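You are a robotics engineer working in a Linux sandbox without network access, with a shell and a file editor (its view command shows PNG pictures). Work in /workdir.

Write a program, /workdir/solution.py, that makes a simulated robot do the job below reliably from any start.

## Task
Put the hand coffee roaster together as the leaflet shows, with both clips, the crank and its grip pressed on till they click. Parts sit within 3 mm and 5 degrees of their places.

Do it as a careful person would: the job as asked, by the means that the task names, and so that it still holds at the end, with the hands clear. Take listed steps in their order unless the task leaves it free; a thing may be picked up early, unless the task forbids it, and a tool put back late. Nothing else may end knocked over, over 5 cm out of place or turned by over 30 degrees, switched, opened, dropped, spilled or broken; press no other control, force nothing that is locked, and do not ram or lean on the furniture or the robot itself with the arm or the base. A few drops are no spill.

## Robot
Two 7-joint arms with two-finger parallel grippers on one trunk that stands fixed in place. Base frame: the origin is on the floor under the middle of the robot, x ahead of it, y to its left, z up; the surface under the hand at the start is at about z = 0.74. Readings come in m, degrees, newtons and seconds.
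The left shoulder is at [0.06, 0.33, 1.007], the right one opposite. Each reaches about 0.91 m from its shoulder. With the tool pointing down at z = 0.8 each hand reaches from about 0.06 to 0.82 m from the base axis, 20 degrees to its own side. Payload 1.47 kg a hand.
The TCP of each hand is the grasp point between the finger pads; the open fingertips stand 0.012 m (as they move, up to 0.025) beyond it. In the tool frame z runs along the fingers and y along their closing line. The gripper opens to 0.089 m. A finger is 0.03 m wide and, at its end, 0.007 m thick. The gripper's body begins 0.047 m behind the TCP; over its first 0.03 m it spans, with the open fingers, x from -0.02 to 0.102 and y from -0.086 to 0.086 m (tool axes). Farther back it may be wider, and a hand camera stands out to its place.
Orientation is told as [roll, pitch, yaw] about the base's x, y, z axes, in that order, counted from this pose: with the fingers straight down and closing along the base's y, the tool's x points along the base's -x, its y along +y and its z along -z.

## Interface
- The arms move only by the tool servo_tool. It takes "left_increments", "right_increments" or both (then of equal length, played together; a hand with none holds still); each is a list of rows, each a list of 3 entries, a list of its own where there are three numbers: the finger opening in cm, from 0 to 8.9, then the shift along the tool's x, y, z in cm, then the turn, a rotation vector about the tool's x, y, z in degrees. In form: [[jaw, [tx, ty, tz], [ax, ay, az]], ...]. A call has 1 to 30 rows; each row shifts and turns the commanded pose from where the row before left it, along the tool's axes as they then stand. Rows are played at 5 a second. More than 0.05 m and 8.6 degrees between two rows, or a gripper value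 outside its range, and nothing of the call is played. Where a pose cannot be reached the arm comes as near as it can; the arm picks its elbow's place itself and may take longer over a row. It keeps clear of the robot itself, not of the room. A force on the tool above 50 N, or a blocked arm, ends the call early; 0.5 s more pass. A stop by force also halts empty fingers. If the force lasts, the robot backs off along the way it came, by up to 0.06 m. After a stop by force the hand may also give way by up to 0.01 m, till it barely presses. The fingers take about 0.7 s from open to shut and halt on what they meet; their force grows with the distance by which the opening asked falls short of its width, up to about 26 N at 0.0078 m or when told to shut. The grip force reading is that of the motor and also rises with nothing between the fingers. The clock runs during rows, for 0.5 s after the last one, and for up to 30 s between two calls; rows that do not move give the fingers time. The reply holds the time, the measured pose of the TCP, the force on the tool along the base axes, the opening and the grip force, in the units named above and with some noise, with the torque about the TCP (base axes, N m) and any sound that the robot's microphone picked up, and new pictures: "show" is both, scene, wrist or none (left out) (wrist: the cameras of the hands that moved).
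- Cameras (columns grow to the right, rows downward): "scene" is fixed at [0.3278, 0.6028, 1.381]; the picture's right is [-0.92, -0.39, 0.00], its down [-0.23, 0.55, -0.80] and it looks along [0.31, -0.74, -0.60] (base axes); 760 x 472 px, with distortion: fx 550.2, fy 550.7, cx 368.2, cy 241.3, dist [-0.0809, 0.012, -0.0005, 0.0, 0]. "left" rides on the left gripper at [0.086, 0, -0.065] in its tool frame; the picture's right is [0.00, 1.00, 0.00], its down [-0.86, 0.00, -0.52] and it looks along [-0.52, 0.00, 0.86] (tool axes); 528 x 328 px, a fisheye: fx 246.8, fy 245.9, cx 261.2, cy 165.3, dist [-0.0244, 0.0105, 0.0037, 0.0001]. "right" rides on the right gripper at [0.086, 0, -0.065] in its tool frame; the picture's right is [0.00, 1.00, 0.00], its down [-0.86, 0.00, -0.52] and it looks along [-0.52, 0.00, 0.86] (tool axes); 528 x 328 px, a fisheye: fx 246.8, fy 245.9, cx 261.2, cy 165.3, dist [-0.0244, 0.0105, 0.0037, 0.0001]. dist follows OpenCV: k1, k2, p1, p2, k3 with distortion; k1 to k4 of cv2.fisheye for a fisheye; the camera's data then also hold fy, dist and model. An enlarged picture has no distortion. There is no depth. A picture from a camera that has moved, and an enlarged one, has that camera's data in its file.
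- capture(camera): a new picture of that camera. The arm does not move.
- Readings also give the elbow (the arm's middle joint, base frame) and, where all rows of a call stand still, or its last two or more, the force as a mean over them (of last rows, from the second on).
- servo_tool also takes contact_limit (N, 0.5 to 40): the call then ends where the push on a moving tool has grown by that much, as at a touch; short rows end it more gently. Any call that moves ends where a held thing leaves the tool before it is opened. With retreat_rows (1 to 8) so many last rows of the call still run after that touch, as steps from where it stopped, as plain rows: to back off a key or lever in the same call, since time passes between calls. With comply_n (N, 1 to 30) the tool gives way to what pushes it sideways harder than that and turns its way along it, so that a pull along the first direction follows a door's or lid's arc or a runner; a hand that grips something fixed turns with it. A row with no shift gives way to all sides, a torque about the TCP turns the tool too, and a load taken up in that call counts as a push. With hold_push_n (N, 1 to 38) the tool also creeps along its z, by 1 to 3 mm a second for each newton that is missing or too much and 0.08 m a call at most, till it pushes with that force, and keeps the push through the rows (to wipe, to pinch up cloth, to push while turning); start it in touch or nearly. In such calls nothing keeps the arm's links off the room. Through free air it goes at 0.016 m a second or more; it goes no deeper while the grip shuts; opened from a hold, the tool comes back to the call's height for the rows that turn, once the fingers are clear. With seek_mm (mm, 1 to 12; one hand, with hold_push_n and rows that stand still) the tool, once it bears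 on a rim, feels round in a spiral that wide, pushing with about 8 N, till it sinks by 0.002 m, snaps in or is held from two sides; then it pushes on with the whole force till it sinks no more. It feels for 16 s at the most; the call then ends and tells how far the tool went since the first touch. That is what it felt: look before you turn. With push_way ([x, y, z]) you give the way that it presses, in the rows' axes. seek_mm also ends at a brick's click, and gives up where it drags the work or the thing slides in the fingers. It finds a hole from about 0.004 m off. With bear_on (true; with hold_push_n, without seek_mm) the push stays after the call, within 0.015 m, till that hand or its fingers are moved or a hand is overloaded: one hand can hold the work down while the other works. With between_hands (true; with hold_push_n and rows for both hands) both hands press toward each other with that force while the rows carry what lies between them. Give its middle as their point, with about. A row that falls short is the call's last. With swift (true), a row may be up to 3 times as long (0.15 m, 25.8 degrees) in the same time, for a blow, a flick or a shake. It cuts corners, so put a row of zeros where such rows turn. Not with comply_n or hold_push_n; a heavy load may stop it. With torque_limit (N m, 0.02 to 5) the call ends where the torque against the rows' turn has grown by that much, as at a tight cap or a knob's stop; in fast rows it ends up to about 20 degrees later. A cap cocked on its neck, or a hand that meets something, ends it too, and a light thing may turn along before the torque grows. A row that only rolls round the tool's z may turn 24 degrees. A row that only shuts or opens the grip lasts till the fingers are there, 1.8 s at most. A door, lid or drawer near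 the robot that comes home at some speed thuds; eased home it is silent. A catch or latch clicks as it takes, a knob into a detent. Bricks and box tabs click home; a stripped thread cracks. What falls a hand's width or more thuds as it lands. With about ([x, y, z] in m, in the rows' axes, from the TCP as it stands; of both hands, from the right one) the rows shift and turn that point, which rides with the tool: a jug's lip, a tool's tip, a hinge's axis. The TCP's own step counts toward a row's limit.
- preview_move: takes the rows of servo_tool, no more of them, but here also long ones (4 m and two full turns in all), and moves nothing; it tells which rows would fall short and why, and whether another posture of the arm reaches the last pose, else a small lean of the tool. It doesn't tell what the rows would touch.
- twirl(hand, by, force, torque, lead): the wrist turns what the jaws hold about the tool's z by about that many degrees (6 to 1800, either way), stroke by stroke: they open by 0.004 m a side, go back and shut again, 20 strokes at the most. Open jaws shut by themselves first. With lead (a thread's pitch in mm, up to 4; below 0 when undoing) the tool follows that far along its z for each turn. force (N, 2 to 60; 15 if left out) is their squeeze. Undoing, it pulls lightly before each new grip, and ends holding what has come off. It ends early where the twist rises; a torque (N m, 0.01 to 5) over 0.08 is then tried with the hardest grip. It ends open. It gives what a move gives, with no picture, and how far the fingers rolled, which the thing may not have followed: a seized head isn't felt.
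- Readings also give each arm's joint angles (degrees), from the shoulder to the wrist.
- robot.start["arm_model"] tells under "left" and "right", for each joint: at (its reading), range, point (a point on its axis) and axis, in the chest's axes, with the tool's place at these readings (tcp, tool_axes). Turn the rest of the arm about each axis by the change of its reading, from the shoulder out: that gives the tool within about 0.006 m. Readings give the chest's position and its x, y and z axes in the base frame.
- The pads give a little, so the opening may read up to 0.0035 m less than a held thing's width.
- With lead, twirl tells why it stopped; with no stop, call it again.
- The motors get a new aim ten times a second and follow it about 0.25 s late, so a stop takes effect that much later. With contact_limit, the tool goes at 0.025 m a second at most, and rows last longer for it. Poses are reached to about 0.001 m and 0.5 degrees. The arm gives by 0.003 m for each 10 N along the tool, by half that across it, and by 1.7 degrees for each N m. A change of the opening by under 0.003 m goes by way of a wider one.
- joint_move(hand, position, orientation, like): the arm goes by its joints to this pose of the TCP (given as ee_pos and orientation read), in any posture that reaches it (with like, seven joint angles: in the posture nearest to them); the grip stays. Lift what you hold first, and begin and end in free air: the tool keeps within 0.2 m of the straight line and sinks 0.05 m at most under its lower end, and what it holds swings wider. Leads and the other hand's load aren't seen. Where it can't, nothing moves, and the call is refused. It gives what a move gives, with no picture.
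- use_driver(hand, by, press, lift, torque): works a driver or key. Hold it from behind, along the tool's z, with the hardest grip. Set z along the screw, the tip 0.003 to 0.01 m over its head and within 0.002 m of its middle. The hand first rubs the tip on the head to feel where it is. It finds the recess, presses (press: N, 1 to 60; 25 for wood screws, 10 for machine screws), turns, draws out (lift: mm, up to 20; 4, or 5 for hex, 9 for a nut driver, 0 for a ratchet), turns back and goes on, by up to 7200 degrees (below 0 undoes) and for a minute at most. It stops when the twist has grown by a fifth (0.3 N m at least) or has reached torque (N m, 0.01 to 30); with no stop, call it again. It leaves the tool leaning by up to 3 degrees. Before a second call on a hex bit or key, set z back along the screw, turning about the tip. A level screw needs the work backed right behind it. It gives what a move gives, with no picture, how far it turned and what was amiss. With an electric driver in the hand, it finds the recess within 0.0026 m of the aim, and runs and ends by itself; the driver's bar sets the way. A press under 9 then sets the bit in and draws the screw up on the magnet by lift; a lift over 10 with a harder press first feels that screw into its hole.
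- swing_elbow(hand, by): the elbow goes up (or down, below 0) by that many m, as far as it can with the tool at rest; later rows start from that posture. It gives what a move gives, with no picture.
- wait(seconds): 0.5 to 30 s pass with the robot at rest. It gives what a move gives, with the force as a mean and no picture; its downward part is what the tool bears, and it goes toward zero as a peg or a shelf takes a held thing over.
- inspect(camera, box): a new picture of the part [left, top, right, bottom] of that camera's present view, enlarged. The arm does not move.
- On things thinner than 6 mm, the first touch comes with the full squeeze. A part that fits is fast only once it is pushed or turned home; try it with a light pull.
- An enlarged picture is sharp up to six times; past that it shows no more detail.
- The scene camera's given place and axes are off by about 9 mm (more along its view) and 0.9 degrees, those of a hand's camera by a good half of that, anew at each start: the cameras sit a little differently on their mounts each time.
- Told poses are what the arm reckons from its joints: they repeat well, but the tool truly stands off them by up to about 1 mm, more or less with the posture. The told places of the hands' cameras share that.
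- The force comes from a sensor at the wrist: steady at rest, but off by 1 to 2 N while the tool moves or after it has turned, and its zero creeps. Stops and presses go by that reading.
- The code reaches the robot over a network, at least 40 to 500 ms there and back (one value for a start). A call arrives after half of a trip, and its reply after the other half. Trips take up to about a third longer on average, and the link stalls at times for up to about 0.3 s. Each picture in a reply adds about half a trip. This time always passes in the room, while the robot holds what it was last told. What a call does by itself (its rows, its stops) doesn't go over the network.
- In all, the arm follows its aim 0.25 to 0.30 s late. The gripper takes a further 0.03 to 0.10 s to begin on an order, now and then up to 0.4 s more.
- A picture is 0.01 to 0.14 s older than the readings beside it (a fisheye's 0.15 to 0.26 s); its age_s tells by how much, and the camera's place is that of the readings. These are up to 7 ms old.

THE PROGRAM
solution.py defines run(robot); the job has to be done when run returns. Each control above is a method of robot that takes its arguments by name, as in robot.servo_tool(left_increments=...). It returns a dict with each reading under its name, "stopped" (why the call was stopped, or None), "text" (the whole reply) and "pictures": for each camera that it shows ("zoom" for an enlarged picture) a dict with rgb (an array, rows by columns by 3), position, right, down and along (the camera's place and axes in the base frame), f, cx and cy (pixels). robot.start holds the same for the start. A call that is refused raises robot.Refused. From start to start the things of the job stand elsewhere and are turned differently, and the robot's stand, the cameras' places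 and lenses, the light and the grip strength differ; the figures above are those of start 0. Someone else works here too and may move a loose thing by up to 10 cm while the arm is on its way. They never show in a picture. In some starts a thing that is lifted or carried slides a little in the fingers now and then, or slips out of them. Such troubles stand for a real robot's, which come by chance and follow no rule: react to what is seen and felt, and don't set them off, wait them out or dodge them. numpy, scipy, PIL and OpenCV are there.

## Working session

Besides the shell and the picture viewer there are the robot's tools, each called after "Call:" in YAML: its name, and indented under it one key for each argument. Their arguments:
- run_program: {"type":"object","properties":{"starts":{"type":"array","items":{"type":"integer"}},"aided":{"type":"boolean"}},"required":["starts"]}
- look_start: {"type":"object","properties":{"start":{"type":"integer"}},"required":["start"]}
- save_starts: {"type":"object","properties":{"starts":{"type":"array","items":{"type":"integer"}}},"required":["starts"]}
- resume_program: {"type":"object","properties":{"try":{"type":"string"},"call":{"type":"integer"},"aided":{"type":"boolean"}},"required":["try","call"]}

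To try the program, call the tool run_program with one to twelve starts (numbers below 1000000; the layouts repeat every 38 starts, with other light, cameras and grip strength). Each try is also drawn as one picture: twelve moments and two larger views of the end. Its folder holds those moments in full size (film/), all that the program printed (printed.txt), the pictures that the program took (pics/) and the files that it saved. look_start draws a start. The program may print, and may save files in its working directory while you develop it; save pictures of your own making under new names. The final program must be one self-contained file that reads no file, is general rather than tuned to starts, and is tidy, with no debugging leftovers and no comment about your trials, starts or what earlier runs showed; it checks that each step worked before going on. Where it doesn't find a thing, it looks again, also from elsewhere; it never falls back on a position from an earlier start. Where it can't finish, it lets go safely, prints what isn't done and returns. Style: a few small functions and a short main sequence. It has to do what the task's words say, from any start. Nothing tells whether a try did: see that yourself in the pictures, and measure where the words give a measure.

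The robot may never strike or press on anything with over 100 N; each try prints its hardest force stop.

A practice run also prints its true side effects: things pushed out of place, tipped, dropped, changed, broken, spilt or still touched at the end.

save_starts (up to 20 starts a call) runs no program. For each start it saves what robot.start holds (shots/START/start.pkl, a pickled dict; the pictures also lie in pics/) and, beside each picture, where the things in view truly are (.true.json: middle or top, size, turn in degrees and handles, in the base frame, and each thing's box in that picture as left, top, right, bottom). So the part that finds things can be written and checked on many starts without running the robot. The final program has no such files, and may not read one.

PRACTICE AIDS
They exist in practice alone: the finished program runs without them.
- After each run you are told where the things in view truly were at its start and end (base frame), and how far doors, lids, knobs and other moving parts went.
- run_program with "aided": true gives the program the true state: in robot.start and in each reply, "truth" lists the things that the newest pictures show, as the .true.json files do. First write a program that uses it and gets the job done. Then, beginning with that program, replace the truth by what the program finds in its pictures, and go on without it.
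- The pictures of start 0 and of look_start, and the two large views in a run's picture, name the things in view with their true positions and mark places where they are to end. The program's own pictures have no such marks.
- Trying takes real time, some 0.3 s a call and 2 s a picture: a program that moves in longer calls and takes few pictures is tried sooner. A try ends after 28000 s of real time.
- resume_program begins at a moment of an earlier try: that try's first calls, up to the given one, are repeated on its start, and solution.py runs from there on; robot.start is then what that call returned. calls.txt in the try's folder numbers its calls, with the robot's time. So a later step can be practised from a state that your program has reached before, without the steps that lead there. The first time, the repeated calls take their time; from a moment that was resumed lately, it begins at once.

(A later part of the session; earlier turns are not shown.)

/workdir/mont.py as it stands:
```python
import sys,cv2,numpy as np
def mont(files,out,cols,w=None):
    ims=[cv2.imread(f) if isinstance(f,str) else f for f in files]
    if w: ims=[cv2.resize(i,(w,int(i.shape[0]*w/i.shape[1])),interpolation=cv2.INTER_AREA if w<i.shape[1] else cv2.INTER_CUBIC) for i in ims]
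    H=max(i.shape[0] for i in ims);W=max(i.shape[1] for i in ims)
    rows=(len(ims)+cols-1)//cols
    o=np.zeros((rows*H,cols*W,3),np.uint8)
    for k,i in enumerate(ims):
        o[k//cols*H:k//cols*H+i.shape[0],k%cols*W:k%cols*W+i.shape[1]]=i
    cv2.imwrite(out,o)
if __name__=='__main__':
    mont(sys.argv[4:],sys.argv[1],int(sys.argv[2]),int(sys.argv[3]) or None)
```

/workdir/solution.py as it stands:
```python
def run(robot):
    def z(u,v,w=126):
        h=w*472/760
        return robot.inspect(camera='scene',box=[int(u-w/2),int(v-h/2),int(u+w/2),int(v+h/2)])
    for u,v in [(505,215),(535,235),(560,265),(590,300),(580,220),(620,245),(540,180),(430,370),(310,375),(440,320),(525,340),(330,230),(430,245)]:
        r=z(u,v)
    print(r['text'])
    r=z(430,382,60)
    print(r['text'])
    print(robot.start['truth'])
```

Call:
run_program:
  starts: [1]
  aided: true

```text
start 1: the program ran to its end; ended at 2 s after 14 calls; force stops 0; side effects: none; picture: runs/004_start1/film.png
truly, at the start (base frame, m): iron roaster base middle [0.529, -0.045, 0.754], turned 0.0 degrees; chaff pan middle [0.759, 0.05, 0.751], turned 167.0 degrees; brass burner cup middle [0.407, 0.068, 0.754], turned 133.0 degrees; felt wick pad middle [0.517, 0.082, 0.748], turned -169.0 degrees; black flame ring middle [0.677, -0.043, 0.747], turned -107.0 degrees; snuffer lid middle [0.547, 0.152, 0.751], turned 155.0 degrees; copper wind shield middle [0.67, 0.186, 0.772], turned -98.0 degrees; red drum stand middle [0.745, 0.176, 0.802], turned -98.0 degrees; brass bearing block middle [0.588, -0.28, 0.748], turned -121.0 degrees; copper wind shield middle [0.707, 0.181, 0.772], turned -98.0 degrees; red drum stand middle [0.783, 0.17, 0.802], turned -98.0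 degrees; brass bearing block middle [0.544, -0.208, 0.748], turned 144.0 degrees; pierced steel drum middle [0.764, -0.23, 0.773], turned 165.0 degrees; black keeper clip middle [0.375, -0.263, 0.749], turned -117.0 degrees; black keeper clip middle [0.644, -0.167, 0.749], turned -72.0 degrees; roaster crank middle [0.43, -0.186, 0.753], turned 43.0 degrees
truly, at the end (base frame, m): iron roaster base middle [0.529, -0.045, 0.754], turned 0.0 degrees; chaff pan middle [0.759, 0.05, 0.751], turned 167.0 degrees; brass burner cup middle [0.407, 0.068, 0.754], turned 133.0 degrees; felt wick pad middle [0.517, 0.082, 0.748], turned -169.0 degrees; black flame ring middle [0.677, -0.043, 0.747], turned -107.0 degrees; snuffer lid middle [0.547, 0.152, 0.751], turned 155.0 degrees; copper wind shield middle [0.67, 0.186, 0.772], turned -98.0 degrees; red drum stand middle [0.745, 0.176, 0.802], turned -98.0 degrees; brass bearing block middle [0.588, -0.28, 0.748], turned -121.0 degrees; copper wind shield middle [0.707, 0.181, 0.772], turned -98.0 degrees; red drum stand middle [0.783, 0.17, 0.802], turned -98.0 degrees; brass bearing block middle [0.544, -0.208, 0.748], turned 144.0 degrees; pierced steel drum middle [0.764, -0.23, 0.773], turned 165.0 degrees; black keeper clip middle [0.375, -0.263, 0.749], turned -117.0 degrees; black keeper clip middle [0.644, -0.167, 0.749], turned -72.0 degrees; roaster crank middle [0.43, -0.186, 0.753], turned 43.0 degrees
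5.96 times; it has an f, cx and cy of its own
12.44 times; it has an f, cx and cy of its own
[{'name': 'iron roaster base', 'centre': [0.529, -0.045, 0.754], 'size': [0.16, 0.094, 0.028], 'yaw': 0.0, 'tilt': 0, 'foot_top_z': [0.74, 0.768]}, {'name': 'chaff pan', 'centre': [0.759, 0.05, 0.751], 'size': [0.103, 0.058, 0.022], 'yaw': 167.0, 'tilt': 0, 'foot_top_z': [0.74, 0.762]}, {'name': 'brass burner cup', 'centre': [0.407, 0.068, 0.754], 'size': [0.044, 0.044, 0.028], 'yaw': 133.0, 'tilt': 0, 'foot_top_z': [0.74, 0.768]}, {'name': 'felt wick pad', 'centre': [0.517, 0.082, 0.748], 'size': [0.033, 0.033, 0.017], 'yaw': -169.0, 'tilt': 0, 'foot_top_z': [0.74, 0.757]}, {'name': 'black flame ring', 'centre': [0.677, -0.043, 0.747], 'size': [0.044, 0.044, 0.014], 'yaw': -107.0, 'tilt': 0, 'foot_top_z': [0.74, 0.754]}, {'name': 'snuffer lid', 'centre': [0.547, 0.152, 0.751], 'size': [0.03, 0.03, 0.022], 'yaw': 155.0, 'tilt': 0, 'foot_top_z': [0.74, 0.762]}, {'name': 'copper wind shield', 'centre': [0.67, 0.186, 0.772], 'size': [0.104, 0.003, 0.052], 'yaw': -98.0, 'tilt': 0, 'foot_top_z': [0.746, 0.798]}, {'name': 'red drum stand', 'centre': [0.745, 0.176, 0.802], 'size': [0.072, 0.008, 0.112], 'yaw': -98.0, 'tilt': 0, 'foot_top_z': [0.746, 0.858]}, {'name': 'brass bearing block', 'centre': [0.588, -0.28, 0.748], 'size': [0.03, 0.015, 0.016], 'yaw': -121.0, 'tilt': 0, 'foot_top_z': [0.74, 0.756]}, {'name': 'copper wind shield', 'centre': [0.707, 0.181, 0.772], 'size': [0.104, 0.003, 0.052], 'yaw': -98.0, 'tilt': 0, 'foot_top_z': [0.746, 0.798]}, {'name': 'red drum stand', 'centre': [0.783, 0.17, 0.802], 'size': [0.072, 0.008, 0.112], 'yaw': -98.0, 'tilt': 0, 'foot_top_z': [0.746, 0.858]}, {'name': 'brass bearing block', 'centre': [0.544, -0.208, 0.748], 'size': [0.03, 0.015, 0.016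], 'yaw': 144.0, 'tilt': 0, 'foot_top_z': [0.74, 0.756]}, {'name': 'pierced steel drum', 'centre': [0.764, -0.23, 0.773], 'size': [0.056, 0.056, 0.165], 'yaw': 165.0, 'tilt': 90, 'foot_top_z': [0.742, 0.804]}, {'name': 'black keeper clip', 'centre': [0.375, -0.263, 0.749], 'size': [0.044, 0.016, 0.018], 'yaw': -117.0, 'tilt': 0, 'foot_top_z': [0.74, 0.758]}, {'name': 'black keeper clip', 'centre': [0.644, -0.167, 0.749], 'size': [0.044, 0.016, 0.018], 'yaw': -72.0, 'tilt': 0, 'foot_top_z': [0.74, 0.758]}, {'name': 'roaster crank', 'centre': [0.43, -0.186, 0.753], 'size': [0.056, 0.02, 0.026], 'yaw': 43.0, 'tilt': 0, 'foot_top_z': [0.74, 0.766]}]
```

```bash
cd /workdir; P=runs/004_start1/pics; python3 mont.py v/a.png 2 0 $P/00{1,2,3,4,5,6}_zoom.png;  python3 mont.py v/b.png 2 0 $P/00{8,9}_zoom.png $P/01{0,1,2,4}_zoom.png
```

```text
(no output)
```

View /workdir/v/a.png

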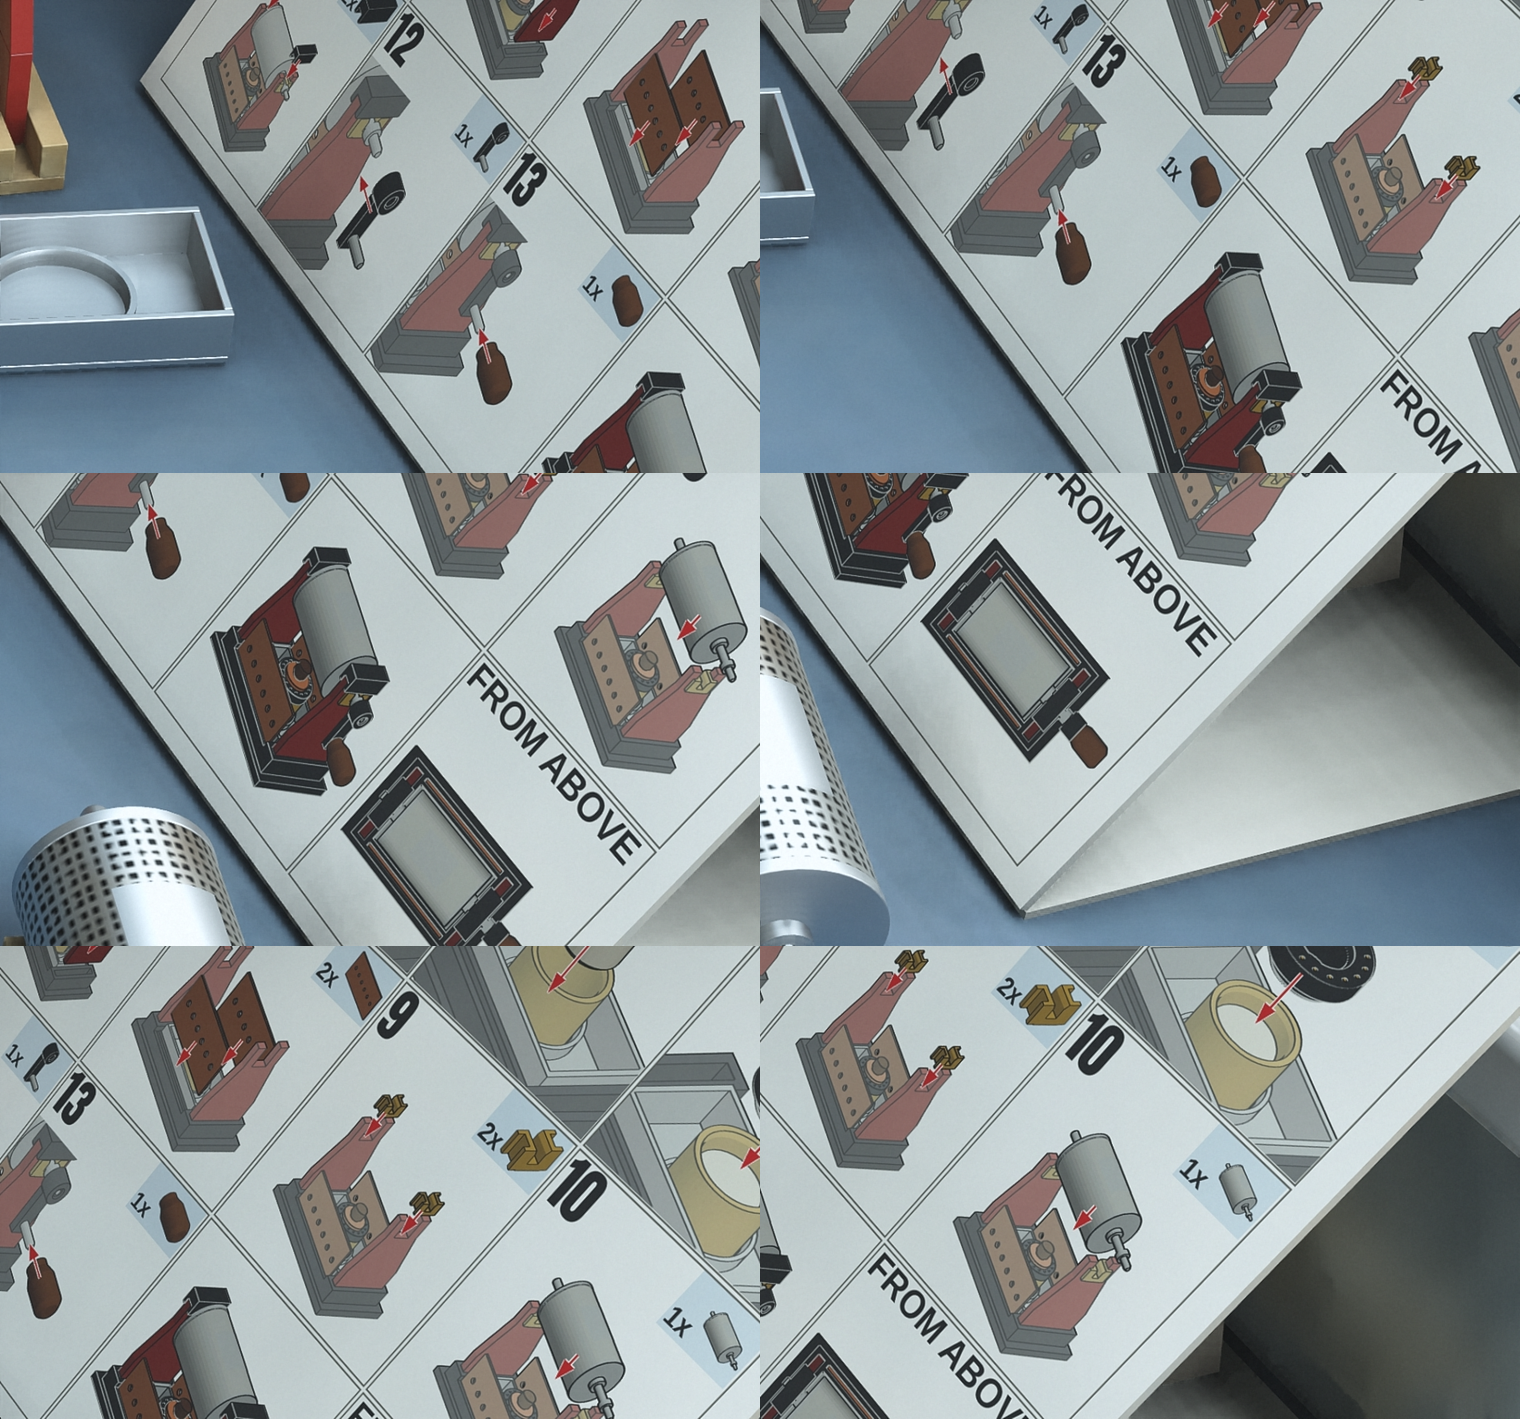

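View /workdir/v/b.png

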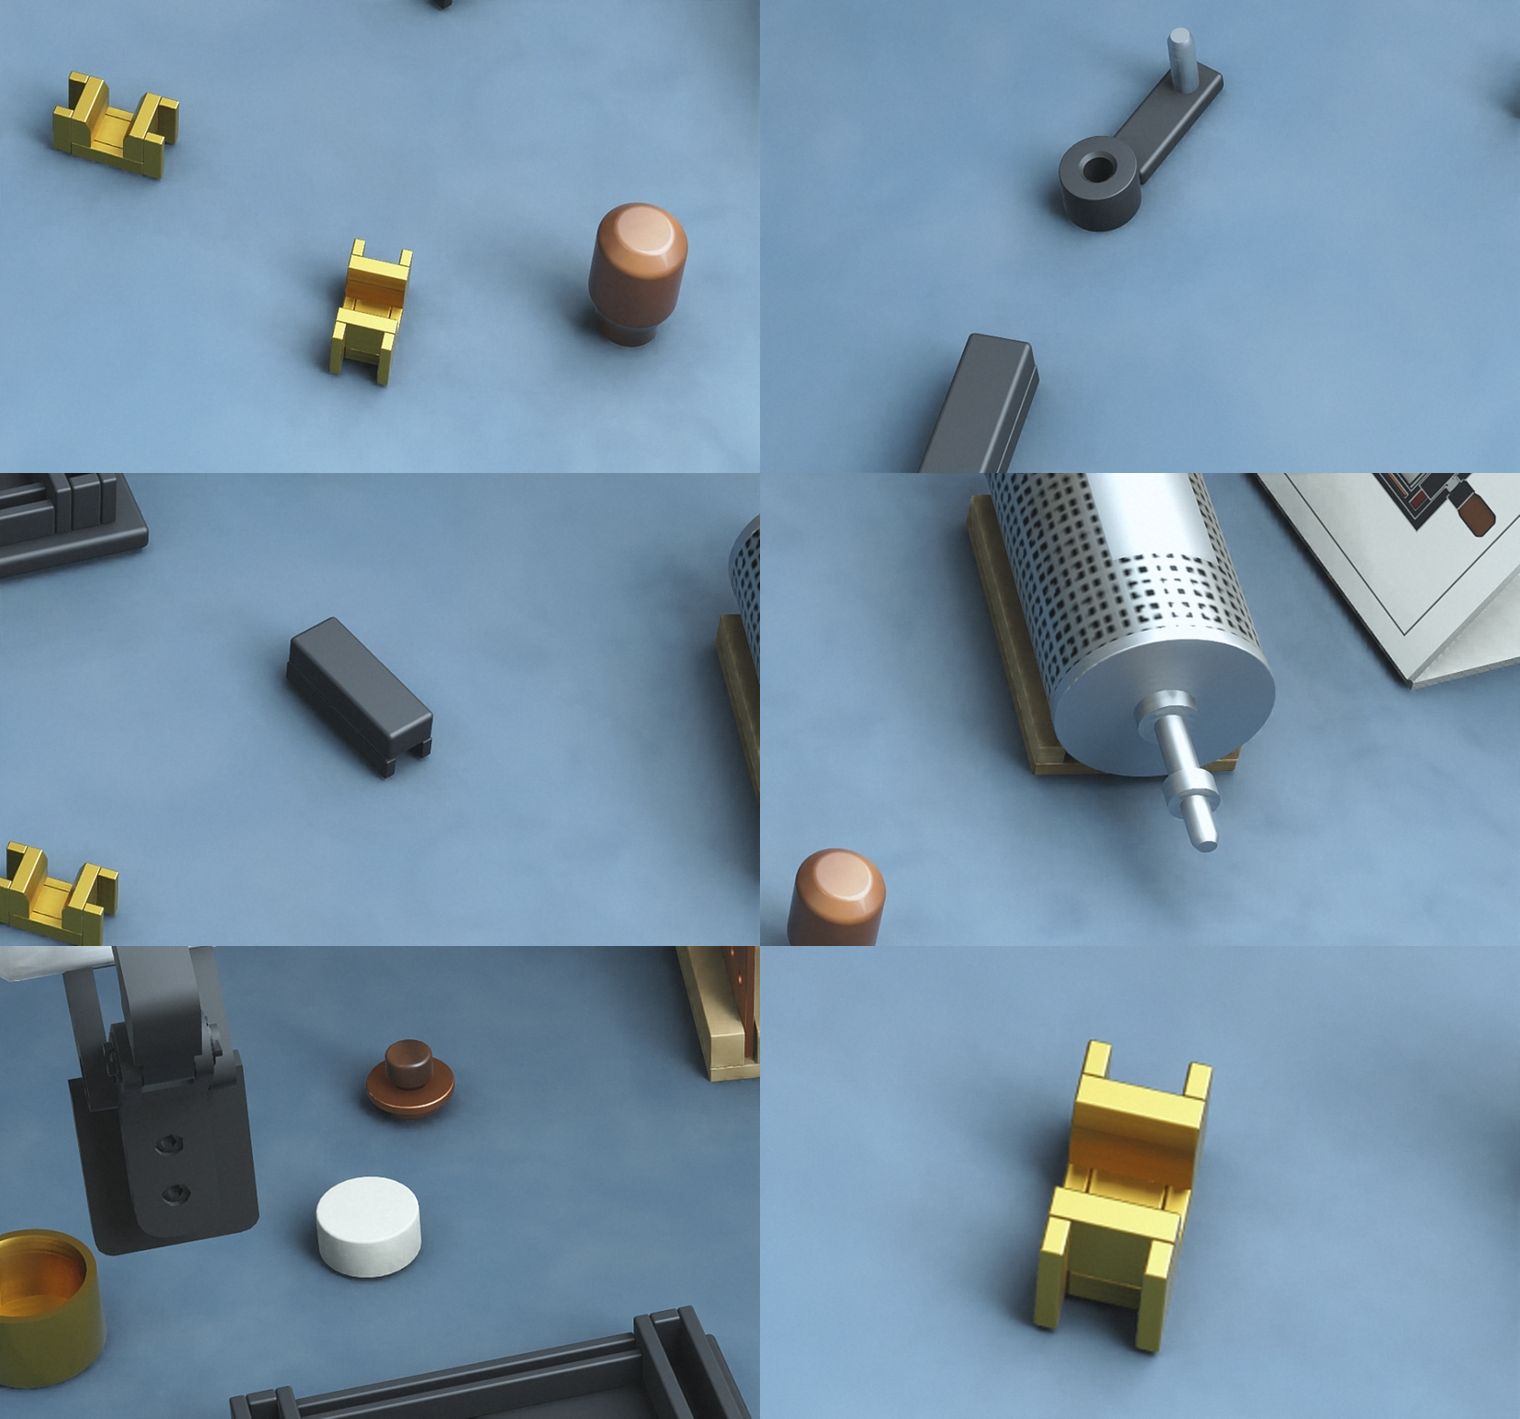

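```bash
cd /workdir; cat > lib0.py <<'E'
import numpy as np, cv2, pickle
from scipy.spatial.transform import Rotation as Rot
DOWN=np.diag([-1.,1,-1])
def pose(p=(0,0,0),R=np.eye(3)):
    T=np.eye(4);T[:3,:3]=R;T[:3,3]=p;return T
def rot(ax,deg): return pose(R=Rot.from_euler(ax,deg,degrees=True).as_matrix())
inv=np.linalg.inv
def down(p,yaw=0,pitch=0,roll=0):
    return pose(p)@rot('z',yaw)@rot('y',pitch)@rot('x',roll)@pose(R=DOWN)
def cam_pose(pic): return pose(pic['position'],np.array([pic['right'],pic['down'],pic['along']]).T)
def project(pic,P):
    C=cam_pose(pic);q=(np.atleast_2d(P)-C[:3,3])@C[:3,:3]
    if pic.get('model')=='fisheye':
        r=np.hypot(q[:,0],q[:,1]);th=np.arctan2(r,q[:,2]);k=pic['dist']
        s=th*(1+k[0]*th**2+k[1]*th**4+k[2]*th**6+k[3]*th**8)/np.maximum(r,1e-9)
    elif pic.get('model')=='radial':
        r2=(q[:,0]**2+q[:,1]**2)/q[:,2]**2;k=pic['dist'];s=(1+k[0]*r2+k[1]*r2**2)/q[:,2]
    else: s=1/q[:,2]
    return np.c_[pic['f']*q[:,0]*s+pic['cx'],pic.get('fy',pic['f'])*q[:,1]*s+pic['cy']]
class Arm:
    def __init__(s,robot,side):
        s.robot=robot;s.side=side;s.r=robot.start;s.jaw=8.9;s.pic=robot.start['pictures'].get(side)
        s.n=0
    def get(s,k): return s.r[f'{s.side}_{k}']
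    @property
    def T(s): return pose(s.get('ee_pos'),Rot.from_euler('xyz',s.get('orientation'),degrees=True).as_matrix()@DOWN)
    def rows(s,goal,step=.03,turn=8.):
        T=s.T;d=goal[:3,3]-T[:3,3];w=Rot.from_matrix(T[:3,:3].T@goal[:3,:3]).as_rotvec(degrees=True)
        n=max(1,int(np.ceil(max(np.linalg.norm(d)/step,np.linalg.norm(w)/turn))))
        return [[s.jaw,(100*Rot.from_rotvec(w*i/n,degrees=True).inv().apply(T[:3,:3].T@d/n)).tolist(),(w/n).tolist()] for i in range(n)]
    def play(s,rows,**k):
        for i in range(0,len(rows),30):
            s.r=s.robot.servo_tool(**{s.side+'_increments':rows[i:i+30]},**k)
            if s.r['stopped']: print('STOP',s.r['stopped']);break
        return s.r
    def move(s,goal,step=.03,turn=8.,**k):
        s.play(s.rows(goal,step,turn),**k)
        e=inv(goal)@s.T
        return np.round(e[:3,3]*1000,1),np.round(Rot.from_matrix(e[:3,:3]).as_rotvec(degrees=True),2)
    def grip(s,cm):
        s.jaw=cm;return s.play([[cm,[0,0,0],[0,0,0]]])
    def capture(s):
        s.pic=s.robot.capture(camera=s.side)['pictures'][s.side];return s.pic
    def zoom(s,P,rad):
        pic=dict(s.pic);C=s.T@MOUNT
        pic.update(position=C[:3,3],right=C[:3,0],down=C[:3,1],along=C[:3,2])
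        u,v=project(pic,P)[0];h=max(27,pic['f']*rad/np.linalg.norm(C[:3,3]-P));w=h*528/328
        box=[int(max(0,u-w)),int(max(0,v-h)),int(min(528,u+w)),int(min(328,v+h))]
        r=s.robot.inspect(camera=s.side,box=box);return r['pictures']['zoom']
MOUNT=pose([.086,0,-.065],np.array([[0,1,0],[-.8563,0,-.5165],[-.5165,0,.8563]]).T)
def view(P,dist,yaw=0,pitch=0):
    """tool pose whose camera axis passes through P; pitch 0 = tool down"""
    T=down([0,0,0],yaw,pitch);C=T@MOUNT
    T[:3,3]=np.array(P)-C[:3,2]*dist-C[:3,3];return T
E
cat > prog.py <<'E'
def run(robot):
    R=Arm(robot,'right');L=Arm(robot,'left');log=[]
    print(L.move(down([.35,.35,1.05])))
    def shot(name,P,rad):
        z=R.zoom(np.array(P),rad);log.append(dict(name=name,pic=z,T=R.T,gap=R.get('finger_gap'),q=R.get('joint angles')))
    B=[.529,-.045,.754]
    for yaw,pitch in [(0,0),(0,30),(60,0),(-60,0),(120,10),(-110,10),(90,-25)]:
        print(yaw,pitch,R.move(view(B,.24,yaw,pitch)),R.get('joint angles'))
        if yaw==120: print(R.r['text'])
        shot('base',B,.075)
        if yaw==120: R.move(view(B,.24,0,0))
    R.move(view(B,.28,0,0))
    for g in [8.9,6,4,2,0]:
        R.grip(g);print(R.r['text'] if g==0 else R.get('finger_gap'))
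        z=robot.inspect(camera='right',box=[140,178,382,328])['pictures']['zoom']
        log.append(dict(name='fingers',pic=z,T=R.T,gap=R.get('finger_gap'),q=R.get('joint angles')))
    R.capture()
    pickle.dump(log,open('log.pkl','wb'))
E
cat lib0.py prog.py > solution.py
```

```text
(no output)
```

Call:
run_program:
  starts: [1]

```text
start 1: the program ran to its end; ended at 37 s after 28 calls; force stops 0; side effects: none; picture: runs/005_start1/film.png
truly, at the start (base frame, m): iron roaster base middle [0.529, -0.045, 0.754], turned 0.0 degrees; chaff pan middle [0.759, 0.05, 0.751], turned 167.0 degrees; brass burner cup middle [0.407, 0.068, 0.754], turned 133.0 degrees; felt wick pad middle [0.517, 0.082, 0.748], turned -169.0 degrees; black flame ring middle [0.677, -0.043, 0.747], turned -107.0 degrees; snuffer lid middle [0.547, 0.152, 0.751], turned 155.0 degrees; copper wind shield middle [0.67, 0.186, 0.772], turned -98.0 degrees; red drum stand middle [0.745, 0.176, 0.802], turned -98.0 degrees; brass bearing block middle [0.588, -0.28, 0.748], turned -121.0 degrees; copper wind shield middle [0.707, 0.181, 0.772], turned -98.0 degrees; red drum stand middle [0.783, 0.17, 0.802], turned -98.0 degrees; brass bearing block middle [0.544, -0.208, 0.748], turned 144.0 degrees; pierced steel drum middle [0.764, -0.23, 0.773], turned 165.0 degrees; black keeper clip middle [0.375, -0.263, 0.749], turned -117.0 degrees; black keeper clip middle [0.644, -0.167, 0.749], turned -72.0 degrees; roaster crank middle [0.43, -0.186, 0.753], turned 43.0 degrees
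truly, at the end (base frame, m): iron roaster base middle [0.529, -0.045, 0.754], turned 0.0 degrees; chaff pan middle [0.759, 0.05, 0.751], turned 167.0 degrees; brass burner cup middle [0.407, 0.068, 0.754], turned 133.0 degrees; felt wick pad middle [0.517, 0.082, 0.748], turned -169.0 degrees; black flame ring middle [0.677, -0.043, 0.747], turned -107.0 degrees; snuffer lid middle [0.547, 0.152, 0.751], turned 155.0 degrees; copper wind shield middle [0.67, 0.186, 0.772], turned -98.0 degrees; red drum stand middle [0.745, 0.176, 0.802], turned -98.0 degrees; brass bearing block middle [0.588, -0.28, 0.748], turned -121.0 degrees; copper wind shield middle [0.707, 0.181, 0.772], turned -98.0 degrees; red drum stand middle [0.783, 0.17, 0.802], turned -98.0 degrees; brass bearing block middle [0.544, -0.208, 0.748], turned 144.0 degrees; pierced steel drum middle [0.764, -0.23, 0.773], turned 165.0 degrees; black keeper clip middle [0.375, -0.263, 0.749], turned -117.0 degrees; black keeper clip middle [0.644, -0.167, 0.749], turned -72.0 degrees; roaster crank middle [0.43, -0.186, 0.753], turned 43.0 degrees
 -53.0, 112.1, 20.0, 56.7, -160.8]
0 30 (array([ 0.4,  0.6, -0.3]), array([-0.4,  0. ,  0. ])) [36.9, 59.9, -34.7, 42.5, 37.7, 112.6, -164.6]
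60 0 (array([ 0.4, -0.6, -0.1]), array([ 0.1,  0.1, -0.2])) [-37.6, 51.1, 85.3, 109.0, -53.6, 74.7, -175.6]
-60 0 (array([ 0.2, -0.9,  0. ]), array([-0.1,  0.3, -0.2])) [-17.2, 35.7, 63.7, 102.7, -35.2, 64.3, -61.9]
120 10 (array([-13.4,   0.1,  -0.9]), array([-4.57,  0.19, 49.34])) [-17.6, 87.6, 109.2, 92.7, -89.7, 117.9, -175.5]
time_s: 18.2
left_ee_pos: [0.351, 0.3496, 1.0496]
left_orientation: [0.0, 0.0, 0.1]
left_ft_force: [0.0, -0.2, -0.1]
left_ft_torque: [0.03, 0.01, 0.0]
left_finger_gap: 0.0888
left_finger_force: 0.1
left_joint angles: [46.8, -48.1, -33.8, 134.5, -24.4, 88.3, -156.5]
left_elbow: [-0.0479, 0.488, 1.2351]
right_ee_pos: [0.5287, -0.0447, 0.8975]
right_orientation: [-3.7, 8.5, 70.0]
right_ft_force: [-0.2, 0.6, 0.1]
right_ft_torque: [-0.12, -0.03, 0.01]
right_finger_gap: 0.0888
right_finger_force: 0.0
right_joint angles: [-17.6, 87.6, 109.2, 92.7, -89.7, 117.9, -175.5]
right_elbow: [0.353, -0.3709, 1.0359]
right hand out of reach, approached as far as the arm can: row 18 (row 18: joint 7 at its end (1 is at the shoulder); short by 0.002 m and 8.0 degrees)
right joints allow a turn about the tool's z of: [350.0, 0.0]
chest position: [0.0001, -0.0001, 1.007]
chest axes: [[1.0, -0.0001, 0.0], [0.0001, 1.0, 0.0001], [0.0, -0.0001, 1.0]]
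-110 10 (array([ 0.3, -0. , -0.3]), array([ 0.12, -0.1 , -0.1 ])) [-28.3, 96.9, 112.9, 104.5, -91.9, 104.0, 4.2]
90 -25 (array([ 0.1,  0.4, -0. ]), array([-0.24,  0.3 , -0.09])) [-58.1, 97.3, 101.9, 118.8, -78.3, 82.5, 150.4]
0.0888
0.0601
0.04
0.02
time_s: 37.0
left_ee_pos: [0.3508, 0.3499, 1.0495]
left_orientation: [0.0, 0.0, 0.1]
left_ft_force: [-0.2, 0.2, 0.0]
left_mean force: [-0.2, 0.1, -0.03]
left_ft_torque: [-0.04, -0.03, 0.0]
left_finger_gap: 0.0888
left_finger_force: 0.0
left_joint angles: [46.8, -48.1, -33.8, 134.5, -24.4, 88.3, -156.5]
left_elbow: [-0.0479, 0.488, 1.2351]
right_ee_pos: [0.4914, -0.0784, 0.9055]
right_orientation: [4.8, -8.8, 31.7]
right_ft_force: [0.3, 0.4, -0.3]
right_mean force: [0.22, 0.44, -0.21]
right_ft_torque: [-0.06, 0.05, 0.0]
right_finger_gap: 0.0
right_finger_force: 22.6
right_joint angles: [-14.4, 5.8, 43.5, 125.2, 1.8, 42.1, 175.4]
right_elbow: [0.134, -0.3119, 1.2951]
right joints allow a turn about the tool's z of: [0.0, -360.0]
chest position: [0.0, 0.0, 1.007]
chest axes: [[1.0, 0.0, 0.0], [0.0, 1.0, 0.0], [0.0, 0.0, 1.0]]
```

```bash
cd /workdir; ls runs/005_start1 runs/005_start1/pics | head -50; cat runs/005_start1/printed.txt | head -8;  P=runs/005_start1/pics; python3 mont.py v/a.png 3 0 $P/*_zoom.png
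```

```text
runs/005_start1:
calls.txt
film
film.png
log.pkl
pics
printed.txt
solution.py

runs/005_start1/pics:
000_left.json
000_left.png
000_right.json
000_right.png
000_scene.json
000_scene.png
003_zoom.json
003_zoom.png
006_zoom.json
006_zoom.png
008_zoom.json
008_zoom.png
011_zoom.json
011_zoom.png
013_zoom.json
013_zoom.png
017_zoom.json
017_zoom.png
020_zoom.json
020_zoom.png
023_zoom.json
023_zoom.png
025_zoom.json
025_zoom.png
028_zoom.json
028_zoom.png
030_zoom.json
030_zoom.png
032_zoom.json
032_zoom.png
033_right.json
033_right.png
(array([0.1, 0.5, 0.8]), array([ 0.2, -0. , -0.1]))
0 0 (array([-0.3,  0. ,  0. ]), array([ 0.1, -0. , -0.1])) [81.8, 21.0, -53.0, 112.1, 20.0, 56.7, -160.8]
0 30 (array([ 0.4,  0.6, -0.3]), array([-0.4,  0. ,  0. ])) [36.9, 59.9, -34.7, 42.5, 37.7, 112.6, -164.6]
60 0 (array([ 0.4, -0.6, -0.1]), array([ 0.1,  0.1, -0.2])) [-37.6, 51.1, 85.3, 109.0, -53.6, 74.7, -175.6]
-60 0 (array([ 0.2, -0.9,  0. ]), array([-0.1,  0.3, -0.2])) [-17.2, 35.7, 63.7, 102.7, -35.2, 64.3, -61.9]
120 10 (array([-13.4,   0.1,  -0.9]), array([-4.57,  0.19, 49.34])) [-17.6, 87.6, 109.2, 92.7, -89.7, 117.9, -175.5]
time_s: 18.2
left_ee_pos: [0.351, 0.3496, 1.0496]
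```

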